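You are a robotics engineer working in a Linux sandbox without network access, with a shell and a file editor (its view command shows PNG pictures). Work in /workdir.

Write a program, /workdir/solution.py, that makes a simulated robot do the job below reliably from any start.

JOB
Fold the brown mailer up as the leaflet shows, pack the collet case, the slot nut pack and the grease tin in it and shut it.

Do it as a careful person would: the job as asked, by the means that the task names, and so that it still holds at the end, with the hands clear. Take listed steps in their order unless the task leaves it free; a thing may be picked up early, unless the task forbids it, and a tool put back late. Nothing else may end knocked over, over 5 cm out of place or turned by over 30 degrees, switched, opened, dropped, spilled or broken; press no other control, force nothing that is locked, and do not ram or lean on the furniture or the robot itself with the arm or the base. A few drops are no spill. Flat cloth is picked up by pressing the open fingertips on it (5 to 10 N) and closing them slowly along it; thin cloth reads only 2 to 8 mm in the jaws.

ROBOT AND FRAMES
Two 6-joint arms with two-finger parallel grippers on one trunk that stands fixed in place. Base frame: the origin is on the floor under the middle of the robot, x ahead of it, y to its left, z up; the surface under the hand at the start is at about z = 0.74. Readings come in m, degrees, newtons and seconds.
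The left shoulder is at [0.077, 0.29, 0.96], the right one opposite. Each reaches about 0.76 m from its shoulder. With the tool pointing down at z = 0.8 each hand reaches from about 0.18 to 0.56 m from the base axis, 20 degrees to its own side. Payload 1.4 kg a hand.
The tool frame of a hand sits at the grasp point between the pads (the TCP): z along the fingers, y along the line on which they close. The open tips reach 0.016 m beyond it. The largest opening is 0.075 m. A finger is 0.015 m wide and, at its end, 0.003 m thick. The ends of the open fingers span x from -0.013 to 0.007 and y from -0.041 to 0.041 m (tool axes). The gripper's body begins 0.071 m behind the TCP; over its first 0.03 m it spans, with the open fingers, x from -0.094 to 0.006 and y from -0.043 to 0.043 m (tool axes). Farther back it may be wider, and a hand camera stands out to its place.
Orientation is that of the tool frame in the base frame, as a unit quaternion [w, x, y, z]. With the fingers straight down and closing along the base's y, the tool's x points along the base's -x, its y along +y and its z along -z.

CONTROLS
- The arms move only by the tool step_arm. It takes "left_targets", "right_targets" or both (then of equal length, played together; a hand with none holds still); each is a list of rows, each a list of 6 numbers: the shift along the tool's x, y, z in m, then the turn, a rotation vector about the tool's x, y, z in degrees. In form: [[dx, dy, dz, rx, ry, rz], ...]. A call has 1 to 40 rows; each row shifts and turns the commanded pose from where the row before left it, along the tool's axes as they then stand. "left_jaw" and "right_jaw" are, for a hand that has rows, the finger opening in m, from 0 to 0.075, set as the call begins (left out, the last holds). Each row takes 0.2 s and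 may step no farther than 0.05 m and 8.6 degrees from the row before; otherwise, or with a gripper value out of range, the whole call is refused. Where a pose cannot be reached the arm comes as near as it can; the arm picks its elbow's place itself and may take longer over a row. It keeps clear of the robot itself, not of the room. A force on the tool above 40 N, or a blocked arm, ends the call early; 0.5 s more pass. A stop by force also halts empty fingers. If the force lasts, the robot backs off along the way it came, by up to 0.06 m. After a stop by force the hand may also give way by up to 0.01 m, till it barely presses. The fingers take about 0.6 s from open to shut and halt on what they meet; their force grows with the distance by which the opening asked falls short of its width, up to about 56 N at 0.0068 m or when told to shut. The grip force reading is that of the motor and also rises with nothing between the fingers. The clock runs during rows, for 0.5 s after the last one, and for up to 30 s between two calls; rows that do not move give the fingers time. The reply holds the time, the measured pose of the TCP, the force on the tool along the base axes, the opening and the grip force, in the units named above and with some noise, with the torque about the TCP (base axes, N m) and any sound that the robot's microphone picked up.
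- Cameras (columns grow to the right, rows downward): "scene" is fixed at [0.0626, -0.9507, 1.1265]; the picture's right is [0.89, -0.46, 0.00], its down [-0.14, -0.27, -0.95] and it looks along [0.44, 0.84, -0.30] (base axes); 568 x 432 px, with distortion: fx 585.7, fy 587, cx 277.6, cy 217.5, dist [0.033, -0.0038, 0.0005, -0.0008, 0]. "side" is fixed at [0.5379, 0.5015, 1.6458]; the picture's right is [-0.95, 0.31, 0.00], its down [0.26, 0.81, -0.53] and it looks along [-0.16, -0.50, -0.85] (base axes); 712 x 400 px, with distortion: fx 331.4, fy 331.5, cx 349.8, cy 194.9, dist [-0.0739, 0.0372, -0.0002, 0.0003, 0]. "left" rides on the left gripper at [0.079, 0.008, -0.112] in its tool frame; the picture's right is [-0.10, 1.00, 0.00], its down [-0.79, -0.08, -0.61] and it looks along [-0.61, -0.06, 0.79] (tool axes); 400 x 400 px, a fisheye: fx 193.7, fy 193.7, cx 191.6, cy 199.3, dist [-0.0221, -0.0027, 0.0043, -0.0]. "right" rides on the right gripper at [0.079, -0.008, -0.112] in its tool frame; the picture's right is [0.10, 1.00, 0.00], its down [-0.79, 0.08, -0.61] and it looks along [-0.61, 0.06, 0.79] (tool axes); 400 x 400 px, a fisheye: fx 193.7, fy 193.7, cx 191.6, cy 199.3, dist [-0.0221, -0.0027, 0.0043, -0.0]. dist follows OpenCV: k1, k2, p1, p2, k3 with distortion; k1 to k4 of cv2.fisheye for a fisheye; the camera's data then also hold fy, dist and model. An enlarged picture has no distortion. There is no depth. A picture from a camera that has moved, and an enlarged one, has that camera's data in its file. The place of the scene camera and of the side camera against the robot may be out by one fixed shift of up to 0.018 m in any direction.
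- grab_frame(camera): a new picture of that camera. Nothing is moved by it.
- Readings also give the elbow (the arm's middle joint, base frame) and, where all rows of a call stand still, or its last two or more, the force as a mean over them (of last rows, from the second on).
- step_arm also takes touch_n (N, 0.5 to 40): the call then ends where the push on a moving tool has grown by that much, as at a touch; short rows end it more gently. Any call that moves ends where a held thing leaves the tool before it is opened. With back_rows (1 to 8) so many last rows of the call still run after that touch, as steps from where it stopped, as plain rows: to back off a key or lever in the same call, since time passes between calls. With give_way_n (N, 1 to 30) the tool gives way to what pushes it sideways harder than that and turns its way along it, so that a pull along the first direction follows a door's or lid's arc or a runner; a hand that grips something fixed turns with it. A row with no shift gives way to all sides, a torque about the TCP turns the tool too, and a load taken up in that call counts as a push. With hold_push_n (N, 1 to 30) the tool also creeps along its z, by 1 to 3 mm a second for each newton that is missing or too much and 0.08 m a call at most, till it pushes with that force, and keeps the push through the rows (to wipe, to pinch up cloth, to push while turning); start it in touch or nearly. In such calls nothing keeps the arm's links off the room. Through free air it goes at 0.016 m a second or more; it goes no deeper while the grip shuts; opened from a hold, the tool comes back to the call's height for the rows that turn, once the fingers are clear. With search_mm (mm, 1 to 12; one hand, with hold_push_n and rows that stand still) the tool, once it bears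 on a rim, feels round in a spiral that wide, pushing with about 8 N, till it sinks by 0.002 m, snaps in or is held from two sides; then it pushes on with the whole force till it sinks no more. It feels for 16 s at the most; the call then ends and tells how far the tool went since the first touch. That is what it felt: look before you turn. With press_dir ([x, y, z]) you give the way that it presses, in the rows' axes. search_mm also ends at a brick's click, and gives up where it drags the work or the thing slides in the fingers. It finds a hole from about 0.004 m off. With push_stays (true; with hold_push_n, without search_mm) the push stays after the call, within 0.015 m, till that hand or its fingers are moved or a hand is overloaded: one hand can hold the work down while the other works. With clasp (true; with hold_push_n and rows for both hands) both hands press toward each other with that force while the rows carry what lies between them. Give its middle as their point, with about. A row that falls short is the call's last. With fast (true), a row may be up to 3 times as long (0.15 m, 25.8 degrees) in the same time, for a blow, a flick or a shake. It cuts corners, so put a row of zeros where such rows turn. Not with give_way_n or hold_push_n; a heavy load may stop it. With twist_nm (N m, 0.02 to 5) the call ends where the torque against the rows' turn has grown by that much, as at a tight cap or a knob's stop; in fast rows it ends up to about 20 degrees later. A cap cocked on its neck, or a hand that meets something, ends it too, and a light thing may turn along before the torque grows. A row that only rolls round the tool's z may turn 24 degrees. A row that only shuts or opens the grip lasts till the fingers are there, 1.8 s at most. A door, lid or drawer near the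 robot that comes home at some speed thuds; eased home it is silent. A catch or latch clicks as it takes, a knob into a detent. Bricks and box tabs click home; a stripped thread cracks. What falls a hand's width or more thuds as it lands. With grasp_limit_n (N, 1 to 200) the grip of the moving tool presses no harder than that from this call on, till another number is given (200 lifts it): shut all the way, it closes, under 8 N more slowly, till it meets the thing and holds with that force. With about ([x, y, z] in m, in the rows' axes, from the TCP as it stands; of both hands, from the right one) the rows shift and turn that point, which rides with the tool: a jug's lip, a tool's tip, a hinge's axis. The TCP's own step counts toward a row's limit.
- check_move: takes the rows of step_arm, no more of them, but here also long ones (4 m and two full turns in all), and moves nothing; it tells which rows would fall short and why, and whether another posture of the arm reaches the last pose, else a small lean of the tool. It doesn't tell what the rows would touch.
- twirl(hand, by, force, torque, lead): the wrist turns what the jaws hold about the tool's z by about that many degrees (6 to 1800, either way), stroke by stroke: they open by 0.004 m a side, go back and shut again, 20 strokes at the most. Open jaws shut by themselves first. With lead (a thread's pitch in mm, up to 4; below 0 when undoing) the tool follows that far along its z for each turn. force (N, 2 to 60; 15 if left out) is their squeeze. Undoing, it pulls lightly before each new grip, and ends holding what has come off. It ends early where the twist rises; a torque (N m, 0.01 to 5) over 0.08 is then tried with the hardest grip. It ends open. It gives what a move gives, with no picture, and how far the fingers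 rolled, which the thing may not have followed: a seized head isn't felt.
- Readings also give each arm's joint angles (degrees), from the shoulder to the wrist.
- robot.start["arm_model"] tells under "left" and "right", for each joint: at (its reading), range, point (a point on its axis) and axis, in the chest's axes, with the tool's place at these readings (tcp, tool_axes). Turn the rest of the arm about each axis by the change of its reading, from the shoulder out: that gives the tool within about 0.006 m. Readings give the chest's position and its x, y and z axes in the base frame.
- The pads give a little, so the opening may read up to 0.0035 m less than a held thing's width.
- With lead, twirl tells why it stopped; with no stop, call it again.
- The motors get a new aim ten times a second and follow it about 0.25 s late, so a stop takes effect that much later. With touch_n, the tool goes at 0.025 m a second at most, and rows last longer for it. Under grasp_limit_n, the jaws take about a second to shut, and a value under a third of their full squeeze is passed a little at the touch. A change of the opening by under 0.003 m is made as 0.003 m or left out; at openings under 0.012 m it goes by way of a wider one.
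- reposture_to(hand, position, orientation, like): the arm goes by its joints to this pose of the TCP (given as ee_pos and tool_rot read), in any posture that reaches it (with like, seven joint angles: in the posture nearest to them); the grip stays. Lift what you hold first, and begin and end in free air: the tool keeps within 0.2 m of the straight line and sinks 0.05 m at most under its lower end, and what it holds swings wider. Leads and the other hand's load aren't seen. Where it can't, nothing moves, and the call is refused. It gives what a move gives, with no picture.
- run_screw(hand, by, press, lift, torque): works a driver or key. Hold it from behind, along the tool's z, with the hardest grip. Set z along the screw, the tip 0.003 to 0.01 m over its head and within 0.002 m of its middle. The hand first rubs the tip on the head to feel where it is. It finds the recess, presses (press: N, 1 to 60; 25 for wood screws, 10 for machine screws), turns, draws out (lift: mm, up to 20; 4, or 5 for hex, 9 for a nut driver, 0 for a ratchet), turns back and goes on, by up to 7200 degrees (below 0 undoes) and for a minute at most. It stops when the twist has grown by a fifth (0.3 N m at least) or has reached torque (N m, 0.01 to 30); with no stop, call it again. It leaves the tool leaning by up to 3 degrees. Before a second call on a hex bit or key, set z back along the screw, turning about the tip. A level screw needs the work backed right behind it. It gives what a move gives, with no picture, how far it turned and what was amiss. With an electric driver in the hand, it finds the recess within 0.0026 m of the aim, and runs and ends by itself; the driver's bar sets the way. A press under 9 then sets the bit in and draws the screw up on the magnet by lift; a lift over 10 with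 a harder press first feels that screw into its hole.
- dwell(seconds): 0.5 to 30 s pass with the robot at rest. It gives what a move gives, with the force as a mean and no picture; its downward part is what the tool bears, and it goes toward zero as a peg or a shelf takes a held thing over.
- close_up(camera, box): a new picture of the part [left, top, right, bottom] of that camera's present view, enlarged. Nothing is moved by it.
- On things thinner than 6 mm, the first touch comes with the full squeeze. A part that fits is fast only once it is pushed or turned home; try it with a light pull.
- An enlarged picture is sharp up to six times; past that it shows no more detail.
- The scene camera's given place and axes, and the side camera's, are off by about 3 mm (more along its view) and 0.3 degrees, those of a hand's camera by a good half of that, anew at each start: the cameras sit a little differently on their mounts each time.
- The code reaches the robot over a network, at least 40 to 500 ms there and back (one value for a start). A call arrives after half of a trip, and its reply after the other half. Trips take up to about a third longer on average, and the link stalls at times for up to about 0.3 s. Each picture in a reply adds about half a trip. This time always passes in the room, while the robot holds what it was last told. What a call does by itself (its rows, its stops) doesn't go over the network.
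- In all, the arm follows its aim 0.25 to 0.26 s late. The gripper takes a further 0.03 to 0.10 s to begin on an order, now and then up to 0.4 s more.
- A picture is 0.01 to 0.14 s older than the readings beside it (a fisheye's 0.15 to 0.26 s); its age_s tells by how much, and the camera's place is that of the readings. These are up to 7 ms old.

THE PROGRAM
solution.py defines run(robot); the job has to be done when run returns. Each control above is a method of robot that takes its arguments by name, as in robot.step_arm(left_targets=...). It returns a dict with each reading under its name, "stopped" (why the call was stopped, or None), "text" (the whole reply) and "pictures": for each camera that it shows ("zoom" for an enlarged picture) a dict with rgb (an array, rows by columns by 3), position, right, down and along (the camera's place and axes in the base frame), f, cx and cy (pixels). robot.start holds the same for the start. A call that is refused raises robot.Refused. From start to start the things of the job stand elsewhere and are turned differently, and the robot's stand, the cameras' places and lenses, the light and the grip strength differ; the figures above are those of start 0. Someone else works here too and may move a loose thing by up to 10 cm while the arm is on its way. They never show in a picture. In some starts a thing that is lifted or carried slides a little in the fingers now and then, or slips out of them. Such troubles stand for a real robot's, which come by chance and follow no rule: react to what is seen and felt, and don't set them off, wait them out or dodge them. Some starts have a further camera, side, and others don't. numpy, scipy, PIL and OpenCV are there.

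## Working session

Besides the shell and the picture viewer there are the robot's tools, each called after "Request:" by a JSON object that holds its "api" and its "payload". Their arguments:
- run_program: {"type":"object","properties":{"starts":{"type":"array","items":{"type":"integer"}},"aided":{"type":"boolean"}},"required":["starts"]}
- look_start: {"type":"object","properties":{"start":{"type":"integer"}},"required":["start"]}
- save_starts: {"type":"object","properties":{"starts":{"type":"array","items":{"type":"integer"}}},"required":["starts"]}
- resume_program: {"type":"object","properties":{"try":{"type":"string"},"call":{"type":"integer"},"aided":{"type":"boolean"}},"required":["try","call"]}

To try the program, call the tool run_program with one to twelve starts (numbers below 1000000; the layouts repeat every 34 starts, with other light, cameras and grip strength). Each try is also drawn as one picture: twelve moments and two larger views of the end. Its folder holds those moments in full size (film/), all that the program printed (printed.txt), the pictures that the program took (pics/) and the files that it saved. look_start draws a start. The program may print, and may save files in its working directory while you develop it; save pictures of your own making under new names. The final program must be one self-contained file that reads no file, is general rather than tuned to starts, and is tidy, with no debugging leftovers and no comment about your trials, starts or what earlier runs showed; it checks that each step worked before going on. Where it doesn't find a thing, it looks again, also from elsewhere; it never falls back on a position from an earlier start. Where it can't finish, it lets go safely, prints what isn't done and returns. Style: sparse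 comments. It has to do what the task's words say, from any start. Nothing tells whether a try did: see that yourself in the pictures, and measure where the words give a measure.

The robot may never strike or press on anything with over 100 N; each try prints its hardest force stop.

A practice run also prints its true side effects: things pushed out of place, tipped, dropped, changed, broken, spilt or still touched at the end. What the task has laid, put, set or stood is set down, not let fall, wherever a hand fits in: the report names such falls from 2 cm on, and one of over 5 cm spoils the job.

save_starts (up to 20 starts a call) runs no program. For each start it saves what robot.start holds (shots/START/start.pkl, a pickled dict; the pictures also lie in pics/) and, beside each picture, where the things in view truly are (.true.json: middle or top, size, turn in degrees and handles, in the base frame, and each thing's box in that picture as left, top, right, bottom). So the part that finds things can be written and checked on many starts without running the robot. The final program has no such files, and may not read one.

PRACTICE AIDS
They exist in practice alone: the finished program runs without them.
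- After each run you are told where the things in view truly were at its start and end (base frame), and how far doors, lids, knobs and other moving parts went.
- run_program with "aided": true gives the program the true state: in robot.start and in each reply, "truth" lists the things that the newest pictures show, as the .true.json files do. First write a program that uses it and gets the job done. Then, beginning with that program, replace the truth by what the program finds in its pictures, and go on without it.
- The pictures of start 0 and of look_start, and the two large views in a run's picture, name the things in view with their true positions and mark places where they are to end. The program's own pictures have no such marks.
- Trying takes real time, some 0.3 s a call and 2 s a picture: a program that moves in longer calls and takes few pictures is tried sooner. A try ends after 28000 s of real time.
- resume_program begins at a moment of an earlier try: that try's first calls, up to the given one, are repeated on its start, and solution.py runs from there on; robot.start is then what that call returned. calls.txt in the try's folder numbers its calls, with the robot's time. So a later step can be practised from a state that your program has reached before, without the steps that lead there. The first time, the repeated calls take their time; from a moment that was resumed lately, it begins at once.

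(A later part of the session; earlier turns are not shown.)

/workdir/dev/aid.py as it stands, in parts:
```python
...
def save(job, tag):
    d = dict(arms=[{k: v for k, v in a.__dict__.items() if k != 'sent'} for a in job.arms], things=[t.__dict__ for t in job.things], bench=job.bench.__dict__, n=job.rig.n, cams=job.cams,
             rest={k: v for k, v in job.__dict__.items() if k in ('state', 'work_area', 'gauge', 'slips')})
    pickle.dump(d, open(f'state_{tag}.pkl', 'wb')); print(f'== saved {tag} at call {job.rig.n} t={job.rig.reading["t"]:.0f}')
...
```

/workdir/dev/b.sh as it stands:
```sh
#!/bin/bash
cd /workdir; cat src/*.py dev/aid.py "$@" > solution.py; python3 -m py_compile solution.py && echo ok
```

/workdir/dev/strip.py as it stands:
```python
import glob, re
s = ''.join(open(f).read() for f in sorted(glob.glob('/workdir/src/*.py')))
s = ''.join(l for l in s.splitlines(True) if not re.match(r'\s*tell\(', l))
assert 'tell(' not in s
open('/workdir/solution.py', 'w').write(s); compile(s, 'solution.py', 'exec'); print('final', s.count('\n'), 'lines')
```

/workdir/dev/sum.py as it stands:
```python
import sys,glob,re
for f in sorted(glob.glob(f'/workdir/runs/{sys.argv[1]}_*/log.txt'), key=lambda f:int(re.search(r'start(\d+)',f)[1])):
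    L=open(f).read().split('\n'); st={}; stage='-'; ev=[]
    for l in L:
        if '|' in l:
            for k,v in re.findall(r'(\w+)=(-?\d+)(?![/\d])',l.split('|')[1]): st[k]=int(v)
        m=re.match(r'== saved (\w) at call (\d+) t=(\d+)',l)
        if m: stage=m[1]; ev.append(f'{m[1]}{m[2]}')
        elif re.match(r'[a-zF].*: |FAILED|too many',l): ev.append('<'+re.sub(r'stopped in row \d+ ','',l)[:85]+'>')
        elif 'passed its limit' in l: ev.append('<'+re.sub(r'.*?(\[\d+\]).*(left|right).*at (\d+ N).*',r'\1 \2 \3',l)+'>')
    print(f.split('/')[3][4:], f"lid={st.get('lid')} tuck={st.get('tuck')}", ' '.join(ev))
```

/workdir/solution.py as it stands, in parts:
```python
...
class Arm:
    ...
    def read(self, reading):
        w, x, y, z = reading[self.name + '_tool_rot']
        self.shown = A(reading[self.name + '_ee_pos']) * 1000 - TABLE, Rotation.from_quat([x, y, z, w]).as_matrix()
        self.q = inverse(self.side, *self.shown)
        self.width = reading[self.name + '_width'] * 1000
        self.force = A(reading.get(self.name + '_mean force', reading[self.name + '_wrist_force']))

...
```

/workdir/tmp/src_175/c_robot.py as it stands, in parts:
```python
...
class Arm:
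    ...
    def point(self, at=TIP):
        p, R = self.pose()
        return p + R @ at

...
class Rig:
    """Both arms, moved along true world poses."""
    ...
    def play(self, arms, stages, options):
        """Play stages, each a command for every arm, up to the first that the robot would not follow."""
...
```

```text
truly, at the end (base frame, m): brown mailer middle [0.388, 0.042, 0.741], turned -87.0 degrees; collet case middle [0.39, -0.013, 0.753], turned 4.0 degrees; brown mailer inside top [0.392, 0.042, 0.743], turned -87.0 degrees; slot nut pack middle [0.382, 0.097, 0.754], turned 4.0 degrees; grease tin middle [0.377, 0.043, 0.752], turned -111.0 degrees; brown mailer left wall top middle [0.382, 0.132, 0.794], turned to 92.8 degrees (shut 90.0, open 0.0); brown mailer left front ear middle [0.352, 0.13, 0.767], turned to 89.5 degrees (shut 90.0, open 0.0); brown mailer left outer wall middle [0.382, 0.136, 0.768], turned to 89.5 degrees (shut 90.0, open 0.0); brown mailer left lid wing middle [0.383, 0.124, 0.773], turned to 88.7 degrees (shut 90.0, open 0.0); brown mailer left inner wall middle [0.383, 0.128, 0.768], turned to 86.5 degrees (shut 90.0, open 0.0); brown mailer left back ear middle [0.412, 0.134, 0.766], turned to 89.5 degrees (shut 90.0, open 0.0); brown mailer right wall top middle [0.393, -0.048, 0.794], turned to 93.5 degrees (shut 90.0, open 0.0); leaflet middle [0.606, -0.426, 0.873], turned -98.0 degrees; brown mailer right front ear middle [0.362, -0.05, 0.767], turned to 89.5 degrees (shut 90.0, open 0.0); brown mailer right outer wall middle [0.393, -0.051, 0.768], turned to 89.5 degrees (shut 90.0, open 0.0); brown mailer right inner wall middle [0.393, -0.044, 0.768], turned to 85.7 degrees (shut 90.0, open 0.0)
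truly, parts that move: brown mailer left lid wing turns from 90 (shut) to 0 (open) degrees: 0 at the start, -7 to 90.5 on the way, 88.7 at the end; brown mailer left back ear turns from 90 (shut) to 0 (open) degrees: 0 at the start, -3.5 to 131.8 on the way, 89.5 at the end; brown mailer lid turns from 90 (shut) to 0 (open) degrees: -0 at the start, -1.2 to 91.1 on the way, 91.1 at the end; brown mailer back wall turns from 90 (shut) to 0 (open) degrees: -0 at the start, -0 to 91.5 on the way, 91.4 at the end; brown mailer tuck flap turns from 90 (shut) to 0 (open) degrees: -0 at the start, -0 to 140.1 on the way, 88.4 at the end; brown mailer left outer wall turns from 90 (shut) to 0 (open) degrees: -0 at the start, -2.7 to 90.7 on the way, 89.5 at the end; brown mailer left wall top turns from 90 (shut) to 0 (open) degrees: 0 at the start, -0.2 to 98.7 on the way, 92.8 at the end; brown mailer left inner wall turns from 90 (shut) to 0 (open) degrees: 0 at the start, -0.1 to 110.5 on the way, 86.5 at the end
bringing the mailer into place: a finger slips off the edge
picking up the collet case: it has moved
The mailer is folded, packed and shut.

start 647: the program ran to its end; ended at 1187 s after 951 calls; force stops 0; side effects: none; picture: runs/176_start647/film.png
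truly, at the start (base frame, m): brown mailer middle [0.347, -0.02, 0.741], turned -66.0 degrees; collet case middle [0.295, -0.468, 0.75], turned 141.0 degrees; brown mailer inside top [0.351, -0.019, 0.743], turned -66.0 degrees; slot nut pack middle [0.256, -0.348, 0.751], turned 100.0 degrees; grease tin middle [0.246, 0.261, 0.749], turned -39.0 degrees; brown mailer left front ear middle [0.229, 0.051, 0.741], turned to -0.0 degrees (shut 90.0, open 0.0); brown mailer left outer wall middle [0.298, 0.089, 0.741], turned to -0.0 degrees (shut 90.0, open 0.0); brown mailer left wall top middle [0.286, 0.117, 0.741], turned to 0.0 degrees (shut 90.0, open 0.0); brown mailer front wall middle [0.274, -0.053, 0.741], turned to 0.0 degrees (shut 90.0, open 0.0); brown mailer left inner wall middle [0.274, 0.143, 0.741], turned to 0.0 degrees (shut 90.0, open 0.0); brown mailer left back ear middle [0.373, 0.115, 0.741], turned to 0.0 degrees (shut 90.0, open 0.0); brown mailer back wall middle [0.421, 0.012, 0.741], turned to -0.0 degrees (shut 90.0, open 0.0); brown mailer right inner wall middle [0.42, -0.184, 0.741], turned to 0.0 degrees (shut 90.0, open 0.0); brown mailer right front ear middle [0.321, -0.156, 0.741], turned to -0.0 degrees (shut 90.0, open 0.0); brown mailer right outer wall middle [0.396, -0.13, 0.741], turned to -0.0 degrees (shut 90.0, open 0.0); brown mailer left lid wing middle [0.453, 0.137, 0.741], turned to 0.0 degrees (shut 90.0, open 0.0)
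truly, at the end (base frame, m): brown mailer middle [0.409, 0.03, 0.741], turned -90.0 degrees; collet case middle [0.405, -0.026, 0.753], turned -173.0 degrees; brown mailer inside top [0.413, 0.03, 0.743], turned -90.0 degrees; slot nut pack middle [0.401, 0.084, 0.754], turned -180.0 degrees; brown mailer left wall top middle [0.409, 0.12, 0.794], turned to 93.5 degrees (shut 90.0, open 0.0); leaflet middle [0.465, -0.536, 0.873], turned -90.0 degrees; brown mailer left outer wall middle [0.409, 0.123, 0.768], turned to 89.5 degrees (shut 90.0, open 0.0); brown mailer left lid wing middle [0.409, 0.112, 0.773], turned to 88.7 degrees (shut 90.0, open 0.0); brown mailer left inner wall middle [0.409, 0.116, 0.768], turned to 85.8 degrees (shut 90.0, open 0.0); brown mailer right wall top middle [0.409, -0.06, 0.794], turned to 93.4 degrees (shut 90.0, open 0.0); brown mailer right front ear middle [0.378, -0.06, 0.767], turned to 89.5 degrees (shut 90.0, open 0.0); brown mailer right outer wall middle [0.409, -0.064, 0.768], turned to 89.5 degrees (shut 90.0, open 0.0); brown mailer right inner wall middle [0.409, -0.057, 0.768], turned to 85.9 degrees (shut 90.0, open 0.0); brown mailer right lid wing middle [0.409, -0.053, 0.773], turned to 88.7 degrees (shut 90.0, open 0.0); brown mailer lid middle [0.409, 0.03, 0.792], turned to 91.1 degrees (shut 90.0, open 0.0); brown mailer front wall middle [0.354, 0.03, 0.768], turned to 89.1 degrees (shut 90.0, open 0.0)
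truly, parts that move: brown mailer left front ear turns from 90 (shut) to 0 (open) degrees: -0 at the start, -5.2 to 146.4 on the way, 89.5 at the end; brown mailer left outer wall turns from 90 (shut) to 0 (open) degrees: -0 at the start, -3.3 to 90.5 on the way, 89.5 at the end; brown mailer left wall top turns from 90 (shut) to 0 (open) degrees: 0 at the start, -0.5 to 98.7 on the way, 93.5 at the end; brown mailer front wall turns from 90 (shut) to 0 (open) degrees: 0 at the start, 0 to 139.2 on the way, 89.1 at the end; brown mailer left inner wall turns from 90 (shut) to 0 (open) degrees: 0 at the start, -0.4 to 106.7 on the way, 85.8 at the end; brown mailer left back ear turns from 90 (shut) to 0 (open) degrees: 0 at the start, -4.2 to 131.4 on the way, 89.5 at the end; brown mailer back wall turns from 90 (shut) to 0 (open) degrees: -0 at the start, -0.1 to 91.5 on the way, 91.4 at the end; brown mailer right inner wall turns from 90 (shut) to 0 (open) degrees: 0 at the start, 0 to 114.9 on the way, 85.9 at the end
raising the front wall: the finger slips off the edge
raising the back wall: the finger slips off the edge
The mailer is folded, packed and shut.
```

```bash
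cd /workdir; F=""; for s in 637 642 644 647; do L=($(ls runs/176_start$s/pics/*_right.png | sort -t/ -k4 -n | tail -2)); F="$F ${L[0]}"; G="$G ${L[1]}"; done; python3 - $F $G <<'E'
import sys
from PIL import Image
W=Image.new('RGB',(1200,450))
for k,f in enumerate(sys.argv[1:]):
    W.paste(Image.open(f).convert('RGB').crop((160,10,360,160)).resize((300,225),Image.LANCZOS),(k%4*300,k//4*225))
W.save('tmp/a.png')
E
```

```text
(no output)
```

View /workdir/tmp/a.png

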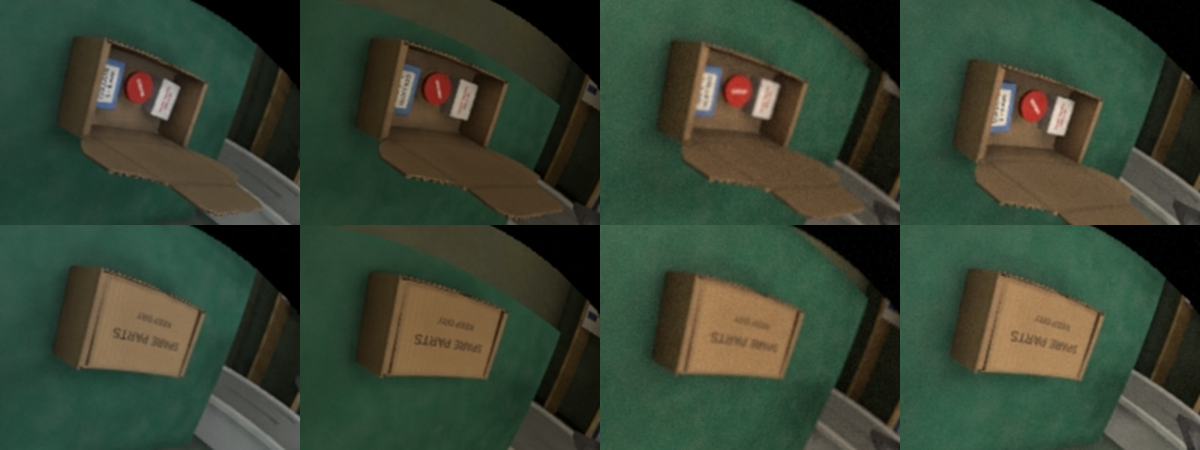

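```bash
cd /workdir; grep -n "def keep_upright" -A16 src/g_fold.py; grep -n "def set_upright\|def upright" -A24 src/g_fold.py; sed -n 160,185p src/c_robot.py; grep -v "step_arm$\|check_move$\|grab_frame$\|dwell$" runs/176_start637/calls.txt | head -30 | tr '\n' ';'; echo; grep -v "step_arm$\|check_move$\|grab_frame$\|dwell$" runs/176_start640/calls.txt | tr '\n' ';'
```

```text
411:    def keep_upright(self, least):
412-        self.attempt('setting the walls upright', self.erect, {'back': (81, 6), 'front': (82, 6)},
413-                     lambda: self.stand(least, 'back', 'front'), 2, needed=False)
414-
415-    def fold_front(self):
416-        self.attempt('raising the front wall', self.raise_front, {'front': (82, 12), 'front earL': (0, 10)},
417-                     lambda: self.stand(70, 'front'), 7)
418-
419-    def fold_back(self):
420-        def step():
421-            self.square_up(self.stations[0])
422-            self.raise_back()
423-
424-        self.attempt('raising the back wall', step, {'back': (81, 12), 'lid': (0, 6), 'wingL': (0, 10)},
425-                     lambda: self.stand(70, 'back'), 7)
426-
427-    def fold_ears(self):
            if reply['stopped']:
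                for arm in self.arms:
                    arm.reset()
                    arm.adrift = True
            if reply['stopped'] or short or fell_short:
                raise Trouble(reply['stopped'] or 'a pose is out of reach')
            del stages[:40]

    def send(self, commands, jaws=None):
        """Play a list of commands for each arm, in step."""
        stages, options = [[arm.sent for arm in commands]], {}
        for i in range(max(map(len, commands.values()))):
            pairs = [(last, seq[min(i, len(seq) - 1)]) for last, seq in zip(stages[-1], commands.values())]
            n = 1 + int(max(a.stride(b) for a, b in pairs))
            stages += [[a.toward(b, k / n) for a, b in pairs] for k in range(1, n + 1)]
        for arm, jaw in (jaws or {}).items():
            arm.jaw = float(np.clip(jaw, 0, 75))
            options[arm.name + '_jaw'] = arm.jaw / 1000
        self.play(list(commands), stages, options)
        for arm in commands:
            if np.linalg.norm(arm.pose(arm.goal)[0] - arm.pose()[0]) > 25 + 6 * np.linalg.norm(arm.push):
                arm.adrift = True
                if np.linalg.norm(arm.force) < 3:
                    arm.reset()
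                raise Trouble(f'the {arm.name} hand is not where it was sent')

80 93.6 s reposture_to;83 95.6 s reposture_to;108 118.6 s reposture_to;111 120.6 s reposture_to;136 143.2 s reposture_to;139 145.2 s reposture_to;436 528.5 s reposture_to;439 530.5 s reposture_to;456 550.9 s reposture_to;459 552.9 s reposture_to;476 573.3 s reposture_to;479 575.3 s reposture_to;1136 1243.8 s reposture_to;1139 1245.6 s reposture_to;
544 751.2 s reposture_to;551 758.6 s reposture_to;936 1225.9 s reposture_to;939 1228.7 s reposture_to;
```

```bash
cd /workdir; grep -n "def erect" -A22 src/g_fold.py; sed -n 415,442p runs/176_start637/calls.txt | tr '\n' ';'; echo; ls runs/176_start637/film | tr '\n' ' '; ls runs/176_start637/pics/*.png | xargs -n1 basename | sort -n | awk -F_ '$1>400 && $1<640' | tr '\n' ' '
```

```text
201:    def erect(self):
202-        """Folding the ears has leant both walls outward: nudge them upright again."""
203-        (L, R), poke = self.arms, lean(180, 25, 180)
204-
205-        def stage(u, v, front, height=40):
206-            return self.hook(L, u, v), self.at(R, (-55, front, height), poke, fingertip(poke, A([0, -1, 0]), 50) * [0, 1, 1])
207-
208-        behind = np.interp(self.angles['back'], (55, 72), (160, 118))
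209-        self.travel(dict(zip((L, R), stage(-165, behind, -82, 90))), {L: 75, R: 50})
210-        for stages in ([(-108, behind, -82), (-108, 50, -55)], [(-108, 75, -70), (-108, 100, -82), (-165, 100, -82, 90)]):
211-            self.rig.lines(dict(zip((L, R), zip(*(stage(*s) for s in stages)))), speed=60)
212-            tell(self, 'erect')
213-
214-    def on_side(self, arm, outer, top, inner, R, jaw, push=0., reach=33, lift=0, finger=ALONG):
215-        """A fingertip on the outer face of a side's inner wall."""
216-        return self.on_panel(arm, 'innerL', {'outerL': outer, 'topL': top, 'innerL': inner}, (-153.1 - reach, -3, lift - 3),
217-                             R, fingertip(R, finger, jaw) * [0, 1, 1], UP * push, True)
218-
219-    def side_angles(self, arm):
220-        """How far a side's outer wall is raised, and how far its inner wall is bent against that."""
221-        outer, top, inner = (self.angles[name + END[arm.side]] for name in SIDE)
222-        return A([outer, top + inner])
223-
415 499.4 s step_arm;416 499.5 s check_move;417 500.9 s step_arm;418 500.9 s check_move;419 503.9 s step_arm;420 504.0 s check_move;421 509.1 s step_arm;422 509.2 s grab_frame;423 509.3 s grab_frame;424 509.7 s check_move;425 514.1 s step_arm;426 514.1 s check_move;427 515.6 s step_arm;428 515.7 s check_move;429 518.4 s step_arm;430 518.5 s check_move;431 519.8 s step_arm;432 519.9 s check_move;433 522.7 s step_arm;434 522.8 s check_move;435 527.7 s step_arm;436 528.5 s reposture_to;437 528.5 s check_move;438 529.7 s step_arm;439 530.5 s reposture_to;440 530.5 s check_move;441 531.7 s step_arm;442 531.8 s grab_frame;
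00_0s.png 01_36s.png 02_86s.png 03_125s.png 04_180s.png 05_292s.png 06_414s.png 07_648s.png 08_760s.png 09_890s.png 10_1097s.png 11_1247s.png 431_left.png 432_right.png 465_left.png 466_right.png 486_left.png 487_right.png 507_left.png 508_right.png 527_left.png 528_right.png 540_left.png 541_right.png 560_left.png 561_right.png 589_left.png 590_right.png 613_left.png 614_right.png 625_left.png 626_right.png 
```

```bash
cd /workdir; cat > dev/x7.py <<'E'
def run(robot):
    c0 = Rig.call
    def c(self, control, **k):
        r = c0(self, control, **k)
        if control in ('step_arm', 'reposture_to'):
            open('moves.txt', 'a').write(' '.join(map(str, (self.n, control[:4], [len(v) for v in k.values() if isinstance(v, list)], *(f'{a.name[0]} F{a.force.round().astype(int)} p{a.point().round().astype(int)} q{a.q.round().astype(int)}' for a in self.arms), r['stopped'], r['text'][:150].split('\n')[0] if 'short' in r['text'] or 'leant' in r['text'] else ''))) + '\n')
        return r
    Rig.call = c
    play(robot)
E
dev/b.sh dev/x7.py
```

```text
ok
```

Request:
{"api": "run_program", "payload": {"starts": [637,640], "aided": true}}

```text
start 637: the program ran to its end; ended at 961 s after 873 calls; force stops 0; side effects: none; picture: runs/177_start637/film.png
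truly, at the start (base frame, m): brown mailer middle [0.367, -0.035, 0.741], turned -25.0 degrees; collet case middle [0.222, -0.348, 0.75], turned -17.0 degrees; brown mailer inside top [0.369, -0.031, 0.743], turned -25.0 degrees; slot nut pack middle [0.253, -0.206, 0.751], turned -170.0 degrees; grease tin middle [0.238, 0.28, 0.749], turned -63.0 degrees; brown mailer left back ear middle [0.299, 0.085, 0.741], turned to 0.0 degrees (shut 90.0, open 0.0); brown mailer left wall top middle [0.232, 0.029, 0.741], turned to 0.0 degrees (shut 90.0, open 0.0); brown mailer left outer wall middle [0.259, 0.017, 0.741], turned to -0.0 degrees (shut 90.0, open 0.0); brown mailer front wall middle [0.333, -0.107, 0.741], turned to 0.0 degrees (shut 90.0, open 0.0); brown mailer left inner wall middle [0.206, 0.042, 0.741], turned to 0.0 degrees (shut 90.0, open 0.0); brown mailer right front ear middle [0.436, -0.155, 0.741], turned to -0.0 degrees (shut 90.0, open 0.0); brown mailer left lid wing middle [0.345, 0.154, 0.741], turned to 0.0 degrees (shut 90.0, open 0.0); brown mailer left front ear middle [0.231, -0.058, 0.741], turned to -0.0 degrees (shut 90.0, open 0.0); brown mailer back wall middle [0.402, 0.038, 0.741], turned to -0.0 degrees (shut 90.0, open 0.0); brown mailer lid middle [0.436, 0.109, 0.741], turned to -0.0 degrees (shut 90.0, open 0.0); brown mailer right outer wall middle [0.476, -0.086, 0.741], turned to -0.0 degrees (shut 90.0, open 0.0)
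truly, at the end (base frame, m): brown mailer middle [0.405, 0.033, 0.741], turned -86.0 degrees; collet case middle [0.4, -0.019, 0.753], turned 7.0 degrees; brown mailer inside top [0.409, 0.033, 0.743], turned -86.0 degrees; grease tin middle [0.394, 0.036, 0.752], turned 41.0 degrees; leaflet middle [0.46, -0.486, 0.873], turned -103.0 degrees; brown mailer left wall top middle [0.399, 0.123, 0.794], turned to 93.4 degrees (shut 90.0, open 0.0); brown mailer left front ear middle [0.368, 0.121, 0.767], turned to 89.5 degrees (shut 90.0, open 0.0); brown mailer left outer wall middle [0.399, 0.126, 0.768], turned to 89.5 degrees (shut 90.0, open 0.0); brown mailer left lid wing middle [0.4, 0.115, 0.773], turned to 88.7 degrees (shut 90.0, open 0.0); brown mailer left inner wall middle [0.399, 0.119, 0.768], turned to 85.8 degrees (shut 90.0, open 0.0); brown mailer left back ear middle [0.429, 0.125, 0.766], turned to 89.5 degrees (shut 90.0, open 0.0); brown mailer right wall top middle [0.41, -0.057, 0.794], turned to 93.3 degrees (shut 90.0, open 0.0); brown mailer right outer wall middle [0.41, -0.06, 0.768], turned to 89.5 degrees (shut 90.0, open 0.0); brown mailer lid middle [0.405, 0.033, 0.792], turned to 91.1 degrees (shut 90.0, open 0.0); brown mailer right inner wall middle [0.41, -0.053, 0.768], turned to 86.0 degrees (shut 90.0, open 0.0); brown mailer right lid wing middle [0.41, -0.049, 0.773], turned to 88.7 degrees (shut 90.0, open 0.0)
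truly, parts that move: brown mailer left back ear turns from 90 (shut) to 0 (open) degrees: 0 at the start, -4.5 to 134.4 on the way, 89.5 at the end; brown mailer left wall top turns from 90 (shut) to 0 (open) degrees: 0 at the start, -0.2 to 98.8 on the way, 93.4 at the end; brown mailer left outer wall turns from 90 (shut) to 0 (open) degrees: -0 at the start, -3.7 to 90.7 on the way, 89.5 at the end; brown mailer front wall turns from 90 (shut) to 0 (open) degrees: 0 at the start, -0.1 to 139.9 on the way, 89.1 at the end; brown mailer left inner wall turns from 90 (shut) to 0 (open) degrees: 0 at the start, -0.1 to 111.3 on the way, 85.8 at the end; brown mailer right front ear turns from 90 (shut) to 0 (open) degrees: -0 at the start, -10.7 to 143.6 on the way, 89.5 at the end; brown mailer left lid wing turns from 90 (shut) to 0 (open) degrees: 0 at the start, -7 to 89.4 on the way, 88.7 at the end; brown mailer left front ear turns from 90 (shut) to 0 (open) degrees: -0 at the start, -5.9 to 143.4 on the way, 89.5 at the end
[859] off | 405,33 y-86.3 t0 
[865] seen [402.2  36.8 -86. ] err [-2.8  3.8  0.5] lid=91/85 topL=93/79 innerL=86/100 topR=93/77 innerR=86/100
== saved z at call 865 t=954

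start 640: the program ran to its end; ended at 1322 s after 1005 calls; force stops 0; side effects: none; picture: runs/177_start640/film.png
truly, at the start (base frame, m): brown mailer middle [0.368, 0.208, 0.741], turned 56.0 degrees; collet case middle [0.41, -0.129, 0.75], turned 136.0 degrees; brown mailer inside top [0.365, 0.211, 0.743], turned 56.0 degrees; slot nut pack middle [0.299, -0.048, 0.751], turned 150.0 degrees; grease tin middle [0.238, 0.478, 0.749], turned 173.0 degrees; brown mailer lid middle [0.236, 0.299, 0.741], turned to -0.0 degrees (shut 90.0, open 0.0); brown mailer back wall middle [0.301, 0.254, 0.741], turned to -0.0 degrees (shut 90.0, open 0.0); brown mailer right lid wing middle [0.293, 0.383, 0.741], turned to 0.0 degrees (shut 90.0, open 0.0); brown mailer tuck flap middle [0.174, 0.341, 0.741], turned to -0.0 degrees (shut 90.0, open 0.0); brown mailer left lid wing middle [0.178, 0.216, 0.741], turned to 0.0 degrees (shut 90.0, open 0.0); brown mailer right back ear middle [0.367, 0.347, 0.741], turned to 0.0 degrees (shut 90.0, open 0.0); brown mailer left back ear middle [0.238, 0.16, 0.741], turned to 0.0 degrees (shut 90.0, open 0.0); brown mailer right outer wall middle [0.436, 0.307, 0.741], turned to -0.0 degrees (shut 90.0, open 0.0); brown mailer left outer wall middle [0.3, 0.11, 0.741], turned to -0.0 degrees (shut 90.0, open 0.0); brown mailer right wall top middle [0.453, 0.332, 0.741], turned to 0.0 degrees (shut 90.0, open 0.0); leaflet middle [0.566, -0.358, 0.873], turned -89.0 degrees
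truly, at the end (base frame, m): brown mailer middle [0.397, 0.035, 0.741], turned -91.0 degrees; collet case middle [0.392, -0.019, 0.753], turned -179.0 degrees; brown mailer inside top [0.401, 0.035, 0.743], turned -91.0 degrees; slot nut pack middle [0.394, 0.09, 0.754], turned 176.0 degrees; grease tin middle [0.381, 0.038, 0.752], turned 52.0 degrees; brown mailer left wall top middle [0.4, 0.125, 0.794], turned to 93.3 degrees (shut 90.0, open 0.0); leaflet middle [0.566, -0.358, 0.873], turned -89.0 degrees; brown mailer left front ear middle [0.369, 0.126, 0.767], turned to 89.5 degrees (shut 90.0, open 0.0); brown mailer left outer wall middle [0.4, 0.128, 0.768], turned to 89.5 degrees (shut 90.0, open 0.0); brown mailer left lid wing middle [0.4, 0.117, 0.773], turned to 88.8 degrees (shut 90.0, open 0.0); brown mailer left inner wall middle [0.4, 0.121, 0.768], turned to 85.9 degrees (shut 90.0, open 0.0); brown mailer left back ear middle [0.429, 0.124, 0.766], turned to 89.5 degrees (shut 90.0, open 0.0); brown mailer right wall top middle [0.395, -0.056, 0.794], turned to 93.5 degrees (shut 90.0, open 0.0); brown mailer right front ear middle [0.364, -0.055, 0.767], turned to 89.5 degrees (shut 90.0, open 0.0); brown mailer right outer wall middle [0.395, -0.059, 0.768], turned to 89.5 degrees (shut 90.0, open 0.0); brown mailer right inner wall middle [0.395, -0.052, 0.768], turned to 85.8 degrees (shut 90.0, open 0.0)
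truly, parts that move: brown mailer lid turns from 90 (shut) to 0 (open) degrees: -0 at the start, -0.7 to 91.1 on the way, 91.1 at the end; brown mailer back wall turns from 90 (shut) to 0 (open) degrees: -0 at the start, -0 to 91.5 on the way, 91.4 at the end; brown mailer right lid wing turns from 90 (shut) to 0 (open) degrees: 0 at the start, 0 to 88.9 on the way, 88.7 at the end; brown mailer tuck flap turns from 90 (shut) to 0 (open) degrees: -0 at the start, -0 to 141.5 on the way, 88.4 at the end; brown mailer left lid wing turns from 90 (shut) to 0 (open) degrees: 0 at the start, -6.9 to 92.8 on the way, 88.8 at the end; brown mailer right back ear turns from 90 (shut) to 0 (open) degrees: 0 at the start, -0.7 to 131.7 on the way, 89.5 at the end; brown mailer left back ear turns from 90 (shut) to 0 (open) degrees: 0 at the start, -4.6 to 133 on the way, 89.5 at the end; brown mailer right outer wall turns from 90 (shut) to 0 (open) degrees: -0 at the start, -0.1 to 90.5 on the way, 89.5 at the end
[993] off | 397,35 y-91.5 t0 
[997] seen [393.3  34.9 -91.9] err [-3.7 -0.1 -0.4] lid=91/84 topL=93/77 innerL=86/100 topR=94/79 innerR=86/100
== saved z at call 997 t=1313
```

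```bash
cd /workdir; python3 dev/strip.py; python3 dev/sum.py 177 | cut -c1-520
```

```text
final 2043 lines
start637 lid=91 tuck=88 s61 a95 f142 b209 e309 w589 p769 z865
start640 lid=91 tuck=89 s55 <bringing the mailer into place: a finger slips off the edge> a233 f286 b353 e492 w770 p901 z997
```

```bash
cd /workdir && diff -q solution.py tmp/final_175.py && echo same; wc -l solution.py; python3 -c "import ast;ast.parse(open('solution.py').read())" && echo ok; grep -n "open(\|pickle\|np.load\|imread\|truth" solution.py | head
```

```text
same
2043 solution.py
ok
```

Request:
{"api": "run_program", "payload": {"starts": [624,625,626,627,628,629,630,631,632,633,634,635], "aided": false}}

```text
start 624: the program ran to its end; ended at 1137 s after 787 calls; force stops 0; side effects: none; picture: runs/178_start624/film.png
truly, at the start (base frame, m): brown mailer middle [0.456, 0.071, 0.741], turned -55.0 degrees; collet case middle [0.56, -0.201, 0.75], turned 151.0 degrees; brown mailer inside top [0.459, 0.073, 0.743], turned -55.0 degrees; slot nut pack middle [0.517, -0.304, 0.751], turned -126.0 degrees; grease tin middle [0.515, 0.345, 0.749], turned -48.0 degrees; brown mailer left front ear middle [0.326, 0.118, 0.741], turned to -0.0 degrees (shut 90.0, open 0.0); brown mailer left outer wall middle [0.387, 0.169, 0.741], turned to -0.0 degrees (shut 90.0, open 0.0); brown mailer left wall top middle [0.37, 0.193, 0.741], turned to 0.0 degrees (shut 90.0, open 0.0); brown mailer left inner wall middle [0.353, 0.217, 0.741], turned to 0.0 degrees (shut 90.0, open 0.0); brown mailer front wall middle [0.391, 0.024, 0.741], turned to 0.0 degrees (shut 90.0, open 0.0); brown mailer left back ear middle [0.455, 0.209, 0.741], turned to 0.0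 degrees (shut 90.0, open 0.0); brown mailer back wall middle [0.522, 0.117, 0.741], turned to -0.0 degrees (shut 90.0, open 0.0); brown mailer right front ear middle [0.457, -0.068, 0.741], turned to -0.0 degrees (shut 90.0, open 0.0); brown mailer left lid wing middle [0.529, 0.246, 0.741], turned to 0.0 degrees (shut 90.0, open 0.0); brown mailer right outer wall middle [0.525, -0.027, 0.741], turned to -0.0 degrees (shut 90.0, open 0.0); brown mailer lid middle [0.586, 0.163, 0.741], turned to -0.0 degrees (shut 90.0, open 0.0)
truly, at the end (base frame, m): brown mailer middle [0.4, 0.024, 0.741], turned -88.0 degrees; collet case middle [0.399, -0.028, 0.753], turned -180.0 degrees; brown mailer inside top [0.404, 0.024, 0.743], turned -88.0 degrees; slot nut pack middle [0.394, 0.078, 0.754], turned 175.0 degrees; grease tin middle [0.391, 0.027, 0.752], turned -47.0 degrees; brown mailer left wall top middle [0.397, 0.114, 0.794], turned to 93.5 degrees (shut 90.0, open 0.0); brown mailer left front ear middle [0.366, 0.113, 0.767], turned to 89.5 degrees (shut 90.0, open 0.0); brown mailer left outer wall middle [0.397, 0.117, 0.768], turned to 89.5 degrees (shut 90.0, open 0.0); brown mailer left lid wing middle [0.397, 0.106, 0.773], turned to 88.7 degrees (shut 90.0, open 0.0); brown mailer left inner wall middle [0.397, 0.11, 0.768], turned to 85.8 degrees (shut 90.0, open 0.0); brown mailer left back ear middle [0.427, 0.114, 0.766], turned to 89.5 degrees (shut 90.0, open 0.0); brown mailer right wall top middle [0.402, -0.067, 0.794], turned to 93.6 degrees (shut 90.0, open 0.0); brown mailer right front ear middle [0.371, -0.067, 0.767], turned to 89.5 degrees (shut 90.0, open 0.0); brown mailer right outer wall middle [0.402, -0.07, 0.768], turned to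 89.5 degrees (shut 90.0, open 0.0); brown mailer right inner wall middle [0.402, -0.063, 0.768], turned to 85.7 degrees (shut 90.0, open 0.0); brown mailer right lid wing middle [0.402, -0.059, 0.773], turned to 88.7 degrees (shut 90.0, open 0.0)
truly, parts that move: brown mailer left front ear turns from 90 (shut) to 0 (open) degrees: -0 at the start, -5.9 to 144.1 on the way, 89.5 at the end; brown mailer left outer wall turns from 90 (shut) to 0 (open) degrees: -0 at the start, -2.5 to 90.7 on the way, 89.5 at the end; brown mailer left wall top turns from 90 (shut) to 0 (open) degrees: 0 at the start, -0.1 to 98.7 on the way, 93.5 at the end; brown mailer left inner wall turns from 90 (shut) to 0 (open) degrees: 0 at the start, -0.1 to 109.8 on the way, 85.8 at the end; brown mailer front wall turns from 90 (shut) to 0 (open) degrees: 0 at the start, 0 to 139.7 on the way, 89.1 at the end; brown mailer left back ear turns from 90 (shut) to 0 (open) degrees: 0 at the start, -4.8 to 134.8 on the way, 89.5 at the end; brown mailer back wall turns from 90 (shut) to 0 (open) degrees: -0 at the start, -0 to 91.5 on the way, 91.4 at the end; brown mailer right front ear turns from 90 (shut) to 0 (open) degrees: -0 at the start, -10.4 to 144.6 on the way, 89.5 at the end
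The mailer is folded, packed and shut.

start 625: the program ran to its end; ended at 1205 s after 994 calls; force stops 0; side effects: none; picture: runs/178_start625/film.png
truly, at the start (base frame, m): brown mailer middle [0.42, 0.181, 0.741], turned -179.0 degrees; collet case middle [0.329, -0.203, 0.75], turned 24.0 degrees; brown mailer inside top [0.42, 0.177, 0.743], turned -179.0 degrees; slot nut pack middle [0.561, -0.13, 0.751], turned 49.0 degrees; grease tin middle [0.273, 0.359, 0.749], turned -20.0 degrees; brown mailer right lid wing middle [0.321, 0.019, 0.741], turned to 0.0 degrees (shut 90.0, open 0.0); brown mailer right front ear middle [0.306, 0.259, 0.741], turned to -0.0 degrees (shut 90.0, open 0.0); brown mailer right outer wall middle [0.3, 0.18, 0.741], turned to -0.0 degrees (shut 90.0, open 0.0); brown mailer right wall top middle [0.27, 0.179, 0.741], turned to 0.0 degrees (shut 90.0, open 0.0); brown mailer front wall middle [0.419, 0.262, 0.741], turned to 0.0 degrees (shut 90.0, open 0.0); brown mailer right back ear middle [0.308, 0.1, 0.741], turned to 0.0 degrees (shut 90.0, open 0.0); brown mailer right inner wall middle [0.241, 0.179, 0.741], turned to 0.0 degrees (shut 90.0, open 0.0); brown mailer tuck flap middle [0.424, -0.053, 0.741], turned to -0.0 degrees (shut 90.0, open 0.0); brown mailer lid middle [0.423, 0.022, 0.741], turned to -0.0 degrees (shut 90.0, open 0.0); brown mailer back wall middle [0.421, 0.101, 0.741], turned to -0.0 degrees (shut 90.0, open 0.0); brown mailer left front ear middle [0.532, 0.262, 0.741], turned to -0.0 degrees (shut 90.0, open 0.0)
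truly, at the end (base frame, m): brown mailer middle [0.394, 0.018, 0.741], turned -93.0 degrees; collet case middle [0.388, -0.035, 0.753], turned -2.0 degrees; brown mailer inside top [0.398, 0.018, 0.743], turned -93.0 degrees; slot nut pack middle [0.388, 0.074, 0.754], turned -6.0 degrees; grease tin middle [0.383, 0.021, 0.752], turned -99.0 degrees; brown mailer left wall top middle [0.398, 0.108, 0.794], turned to 93.6 degrees (shut 90.0, open 0.0); brown mailer left front ear middle [0.367, 0.109, 0.767], turned to 89.5 degrees (shut 90.0, open 0.0); brown mailer left outer wall middle [0.398, 0.111, 0.768], turned to 89.5 degrees (shut 90.0, open 0.0); brown mailer left lid wing middle [0.398, 0.1, 0.773], turned to 88.7 degrees (shut 90.0, open 0.0); brown mailer left inner wall middle [0.398, 0.104, 0.768], turned to 85.6 degrees (shut 90.0, open 0.0); brown mailer left back ear middle [0.428, 0.106, 0.766], turned to 89.5 degrees (shut 90.0, open 0.0); brown mailer right wall top middle [0.389, -0.072, 0.794], turned to 94.2 degrees (shut 90.0, open 0.0); leaflet middle [0.594, -0.407, 0.873], turned -89.0 degrees; brown mailer right outer wall middle [0.389, -0.076, 0.768], turned to 89.5 degrees (shut 90.0, open 0.0); brown mailer right inner wall middle [0.389, -0.069, 0.768], turned to 85.0 degrees (shut 90.0, open 0.0); brown mailer right lid wing middle [0.39, -0.065, 0.773], turned to 88.7 degrees (shut 90.0, open 0.0)
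truly, parts that move: brown mailer right lid wing turns from 90 (shut) to 0 (open) degrees: 0 at the start, -0.1 to 89.7 on the way, 88.7 at the end; brown mailer right front ear turns from 90 (shut) to 0 (open) degrees: -0 at the start, -9.9 to 147 on the way, 89.5 at the end; brown mailer right outer wall turns from 90 (shut) to 0 (open) degrees: -0 at the start, -0 to 90.5 on the way, 89.5 at the end; brown mailer right wall top turns from 90 (shut) to 0 (open) degrees: 0 at the start, -0.3 to 94.9 on the way, 94.2 at the end; brown mailer front wall turns from 90 (shut) to 0 (open) degrees: 0 at the start, -0.1 to 139.5 on the way, 89.2 at the end; brown mailer right back ear turns from 90 (shut) to 0 (open) degrees: 0 at the start, -1.2 to 134 on the way, 89.5 at the end; brown mailer right inner wall turns from 90 (shut) to 0 (open) degrees: 0 at the start, -0.2 to 109.7 on the way, 85 at the end; brown mailer tuck flap turns from 90 (shut) to 0 (open) degrees: -0 at the start, -0 to 139.4 on the way, 88.3 at the end
bringing the mailer into place: a finger slips off the edge
raising the front wall: the finger slips off the edge
picking up the collet case: it has moved
The mailer is folded, packed and shut.

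start 626: the program ran to its end; ended at 992 s after 845 calls; force stops 0; side effects: none; picture: runs/178_start626/film.png
truly, at the start (base frame, m): brown mailer middle [0.471, 0.086, 0.741], turned -106.0 degrees; collet case middle [0.407, -0.242, 0.75], turned 123.0 degrees; brown mailer inside top [0.474, 0.084, 0.743], turned -106.0 degrees; slot nut pack middle [0.565, -0.134, 0.751], turned -53.0 degrees; grease tin middle [0.515, 0.403, 0.749], turned 63.0 degrees; brown mailer right front ear middle [0.363, -0.002, 0.741], turned to -0.0 degrees (shut 90.0, open 0.0); brown mailer right inner wall middle [0.421, -0.087, 0.741], turned to 0.0 degrees (shut 90.0, open 0.0); brown mailer right wall top middle [0.429, -0.059, 0.741], turned to 0.0 degrees (shut 90.0, open 0.0); brown mailer right outer wall middle [0.438, -0.03, 0.741], turned to -0.0 degrees (shut 90.0, open 0.0); brown mailer front wall middle [0.393, 0.108, 0.741], turned to 0.0 degrees (shut 90.0, open 0.0); brown mailer right back ear middle [0.516, -0.045, 0.741], turned to 0.0 degrees (shut 90.0, open 0.0); brown mailer left front ear middle [0.426, 0.216, 0.741], turned to -0.0 degrees (shut 90.0, open 0.0); brown mailer back wall middle [0.548, 0.063, 0.741], turned to -0.0 degrees (shut 90.0, open 0.0); brown mailer right lid wing middle [0.597, -0.056, 0.741], turned to 0.0 degrees (shut 90.0, open 0.0); brown mailer left outer wall middle [0.504, 0.201, 0.741], turned to -0.0 degrees (shut 90.0, open 0.0); brown mailer left wall top middle [0.512, 0.23, 0.741], turned to 0.0 degrees (shut 90.0, open 0.0)
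truly, at the end (base frame, m): brown mailer middle [0.403, 0.026, 0.741], turned -89.0 degrees; collet case middle [0.401, -0.028, 0.753], turned -178.0 degrees; brown mailer inside top [0.407, 0.026, 0.743], turned -89.0 degrees; slot nut pack middle [0.396, 0.08, 0.754], turned 0.0 degrees; grease tin middle [0.394, 0.028, 0.752], turned 65.0 degrees; brown mailer left wall top middle [0.402, 0.116, 0.794], turned to 93.6 degrees (shut 90.0, open 0.0); brown mailer left front ear middle [0.371, 0.116, 0.767], turned to 89.5 degrees (shut 90.0, open 0.0); brown mailer left outer wall middle [0.402, 0.119, 0.768], turned to 89.5 degrees (shut 90.0, open 0.0); brown mailer left lid wing middle [0.402, 0.108, 0.773], turned to 88.7 degrees (shut 90.0, open 0.0); brown mailer left inner wall middle [0.402, 0.112, 0.768], turned to 85.6 degrees (shut 90.0, open 0.0); brown mailer left back ear middle [0.432, 0.116, 0.766], turned to 89.5 degrees (shut 90.0, open 0.0); brown mailer right wall top middle [0.404, -0.064, 0.794], turned to 93.5 degrees (shut 90.0, open 0.0); brown mailer right front ear middle [0.373, -0.065, 0.767], turned to 89.5 degrees (shut 90.0, open 0.0); brown mailer right outer wall middle [0.404, -0.068, 0.768], turned to 89.5 degrees (shut 90.0, open 0.0); brown mailer right inner wall middle [0.404, -0.061, 0.768], turned to 85.7 degrees (shut 90.0, open 0.0); brown mailer right lid wing middle [0.404, -0.057, 0.773], turned to 88.7 degrees (shut 90.0, open 0.0)
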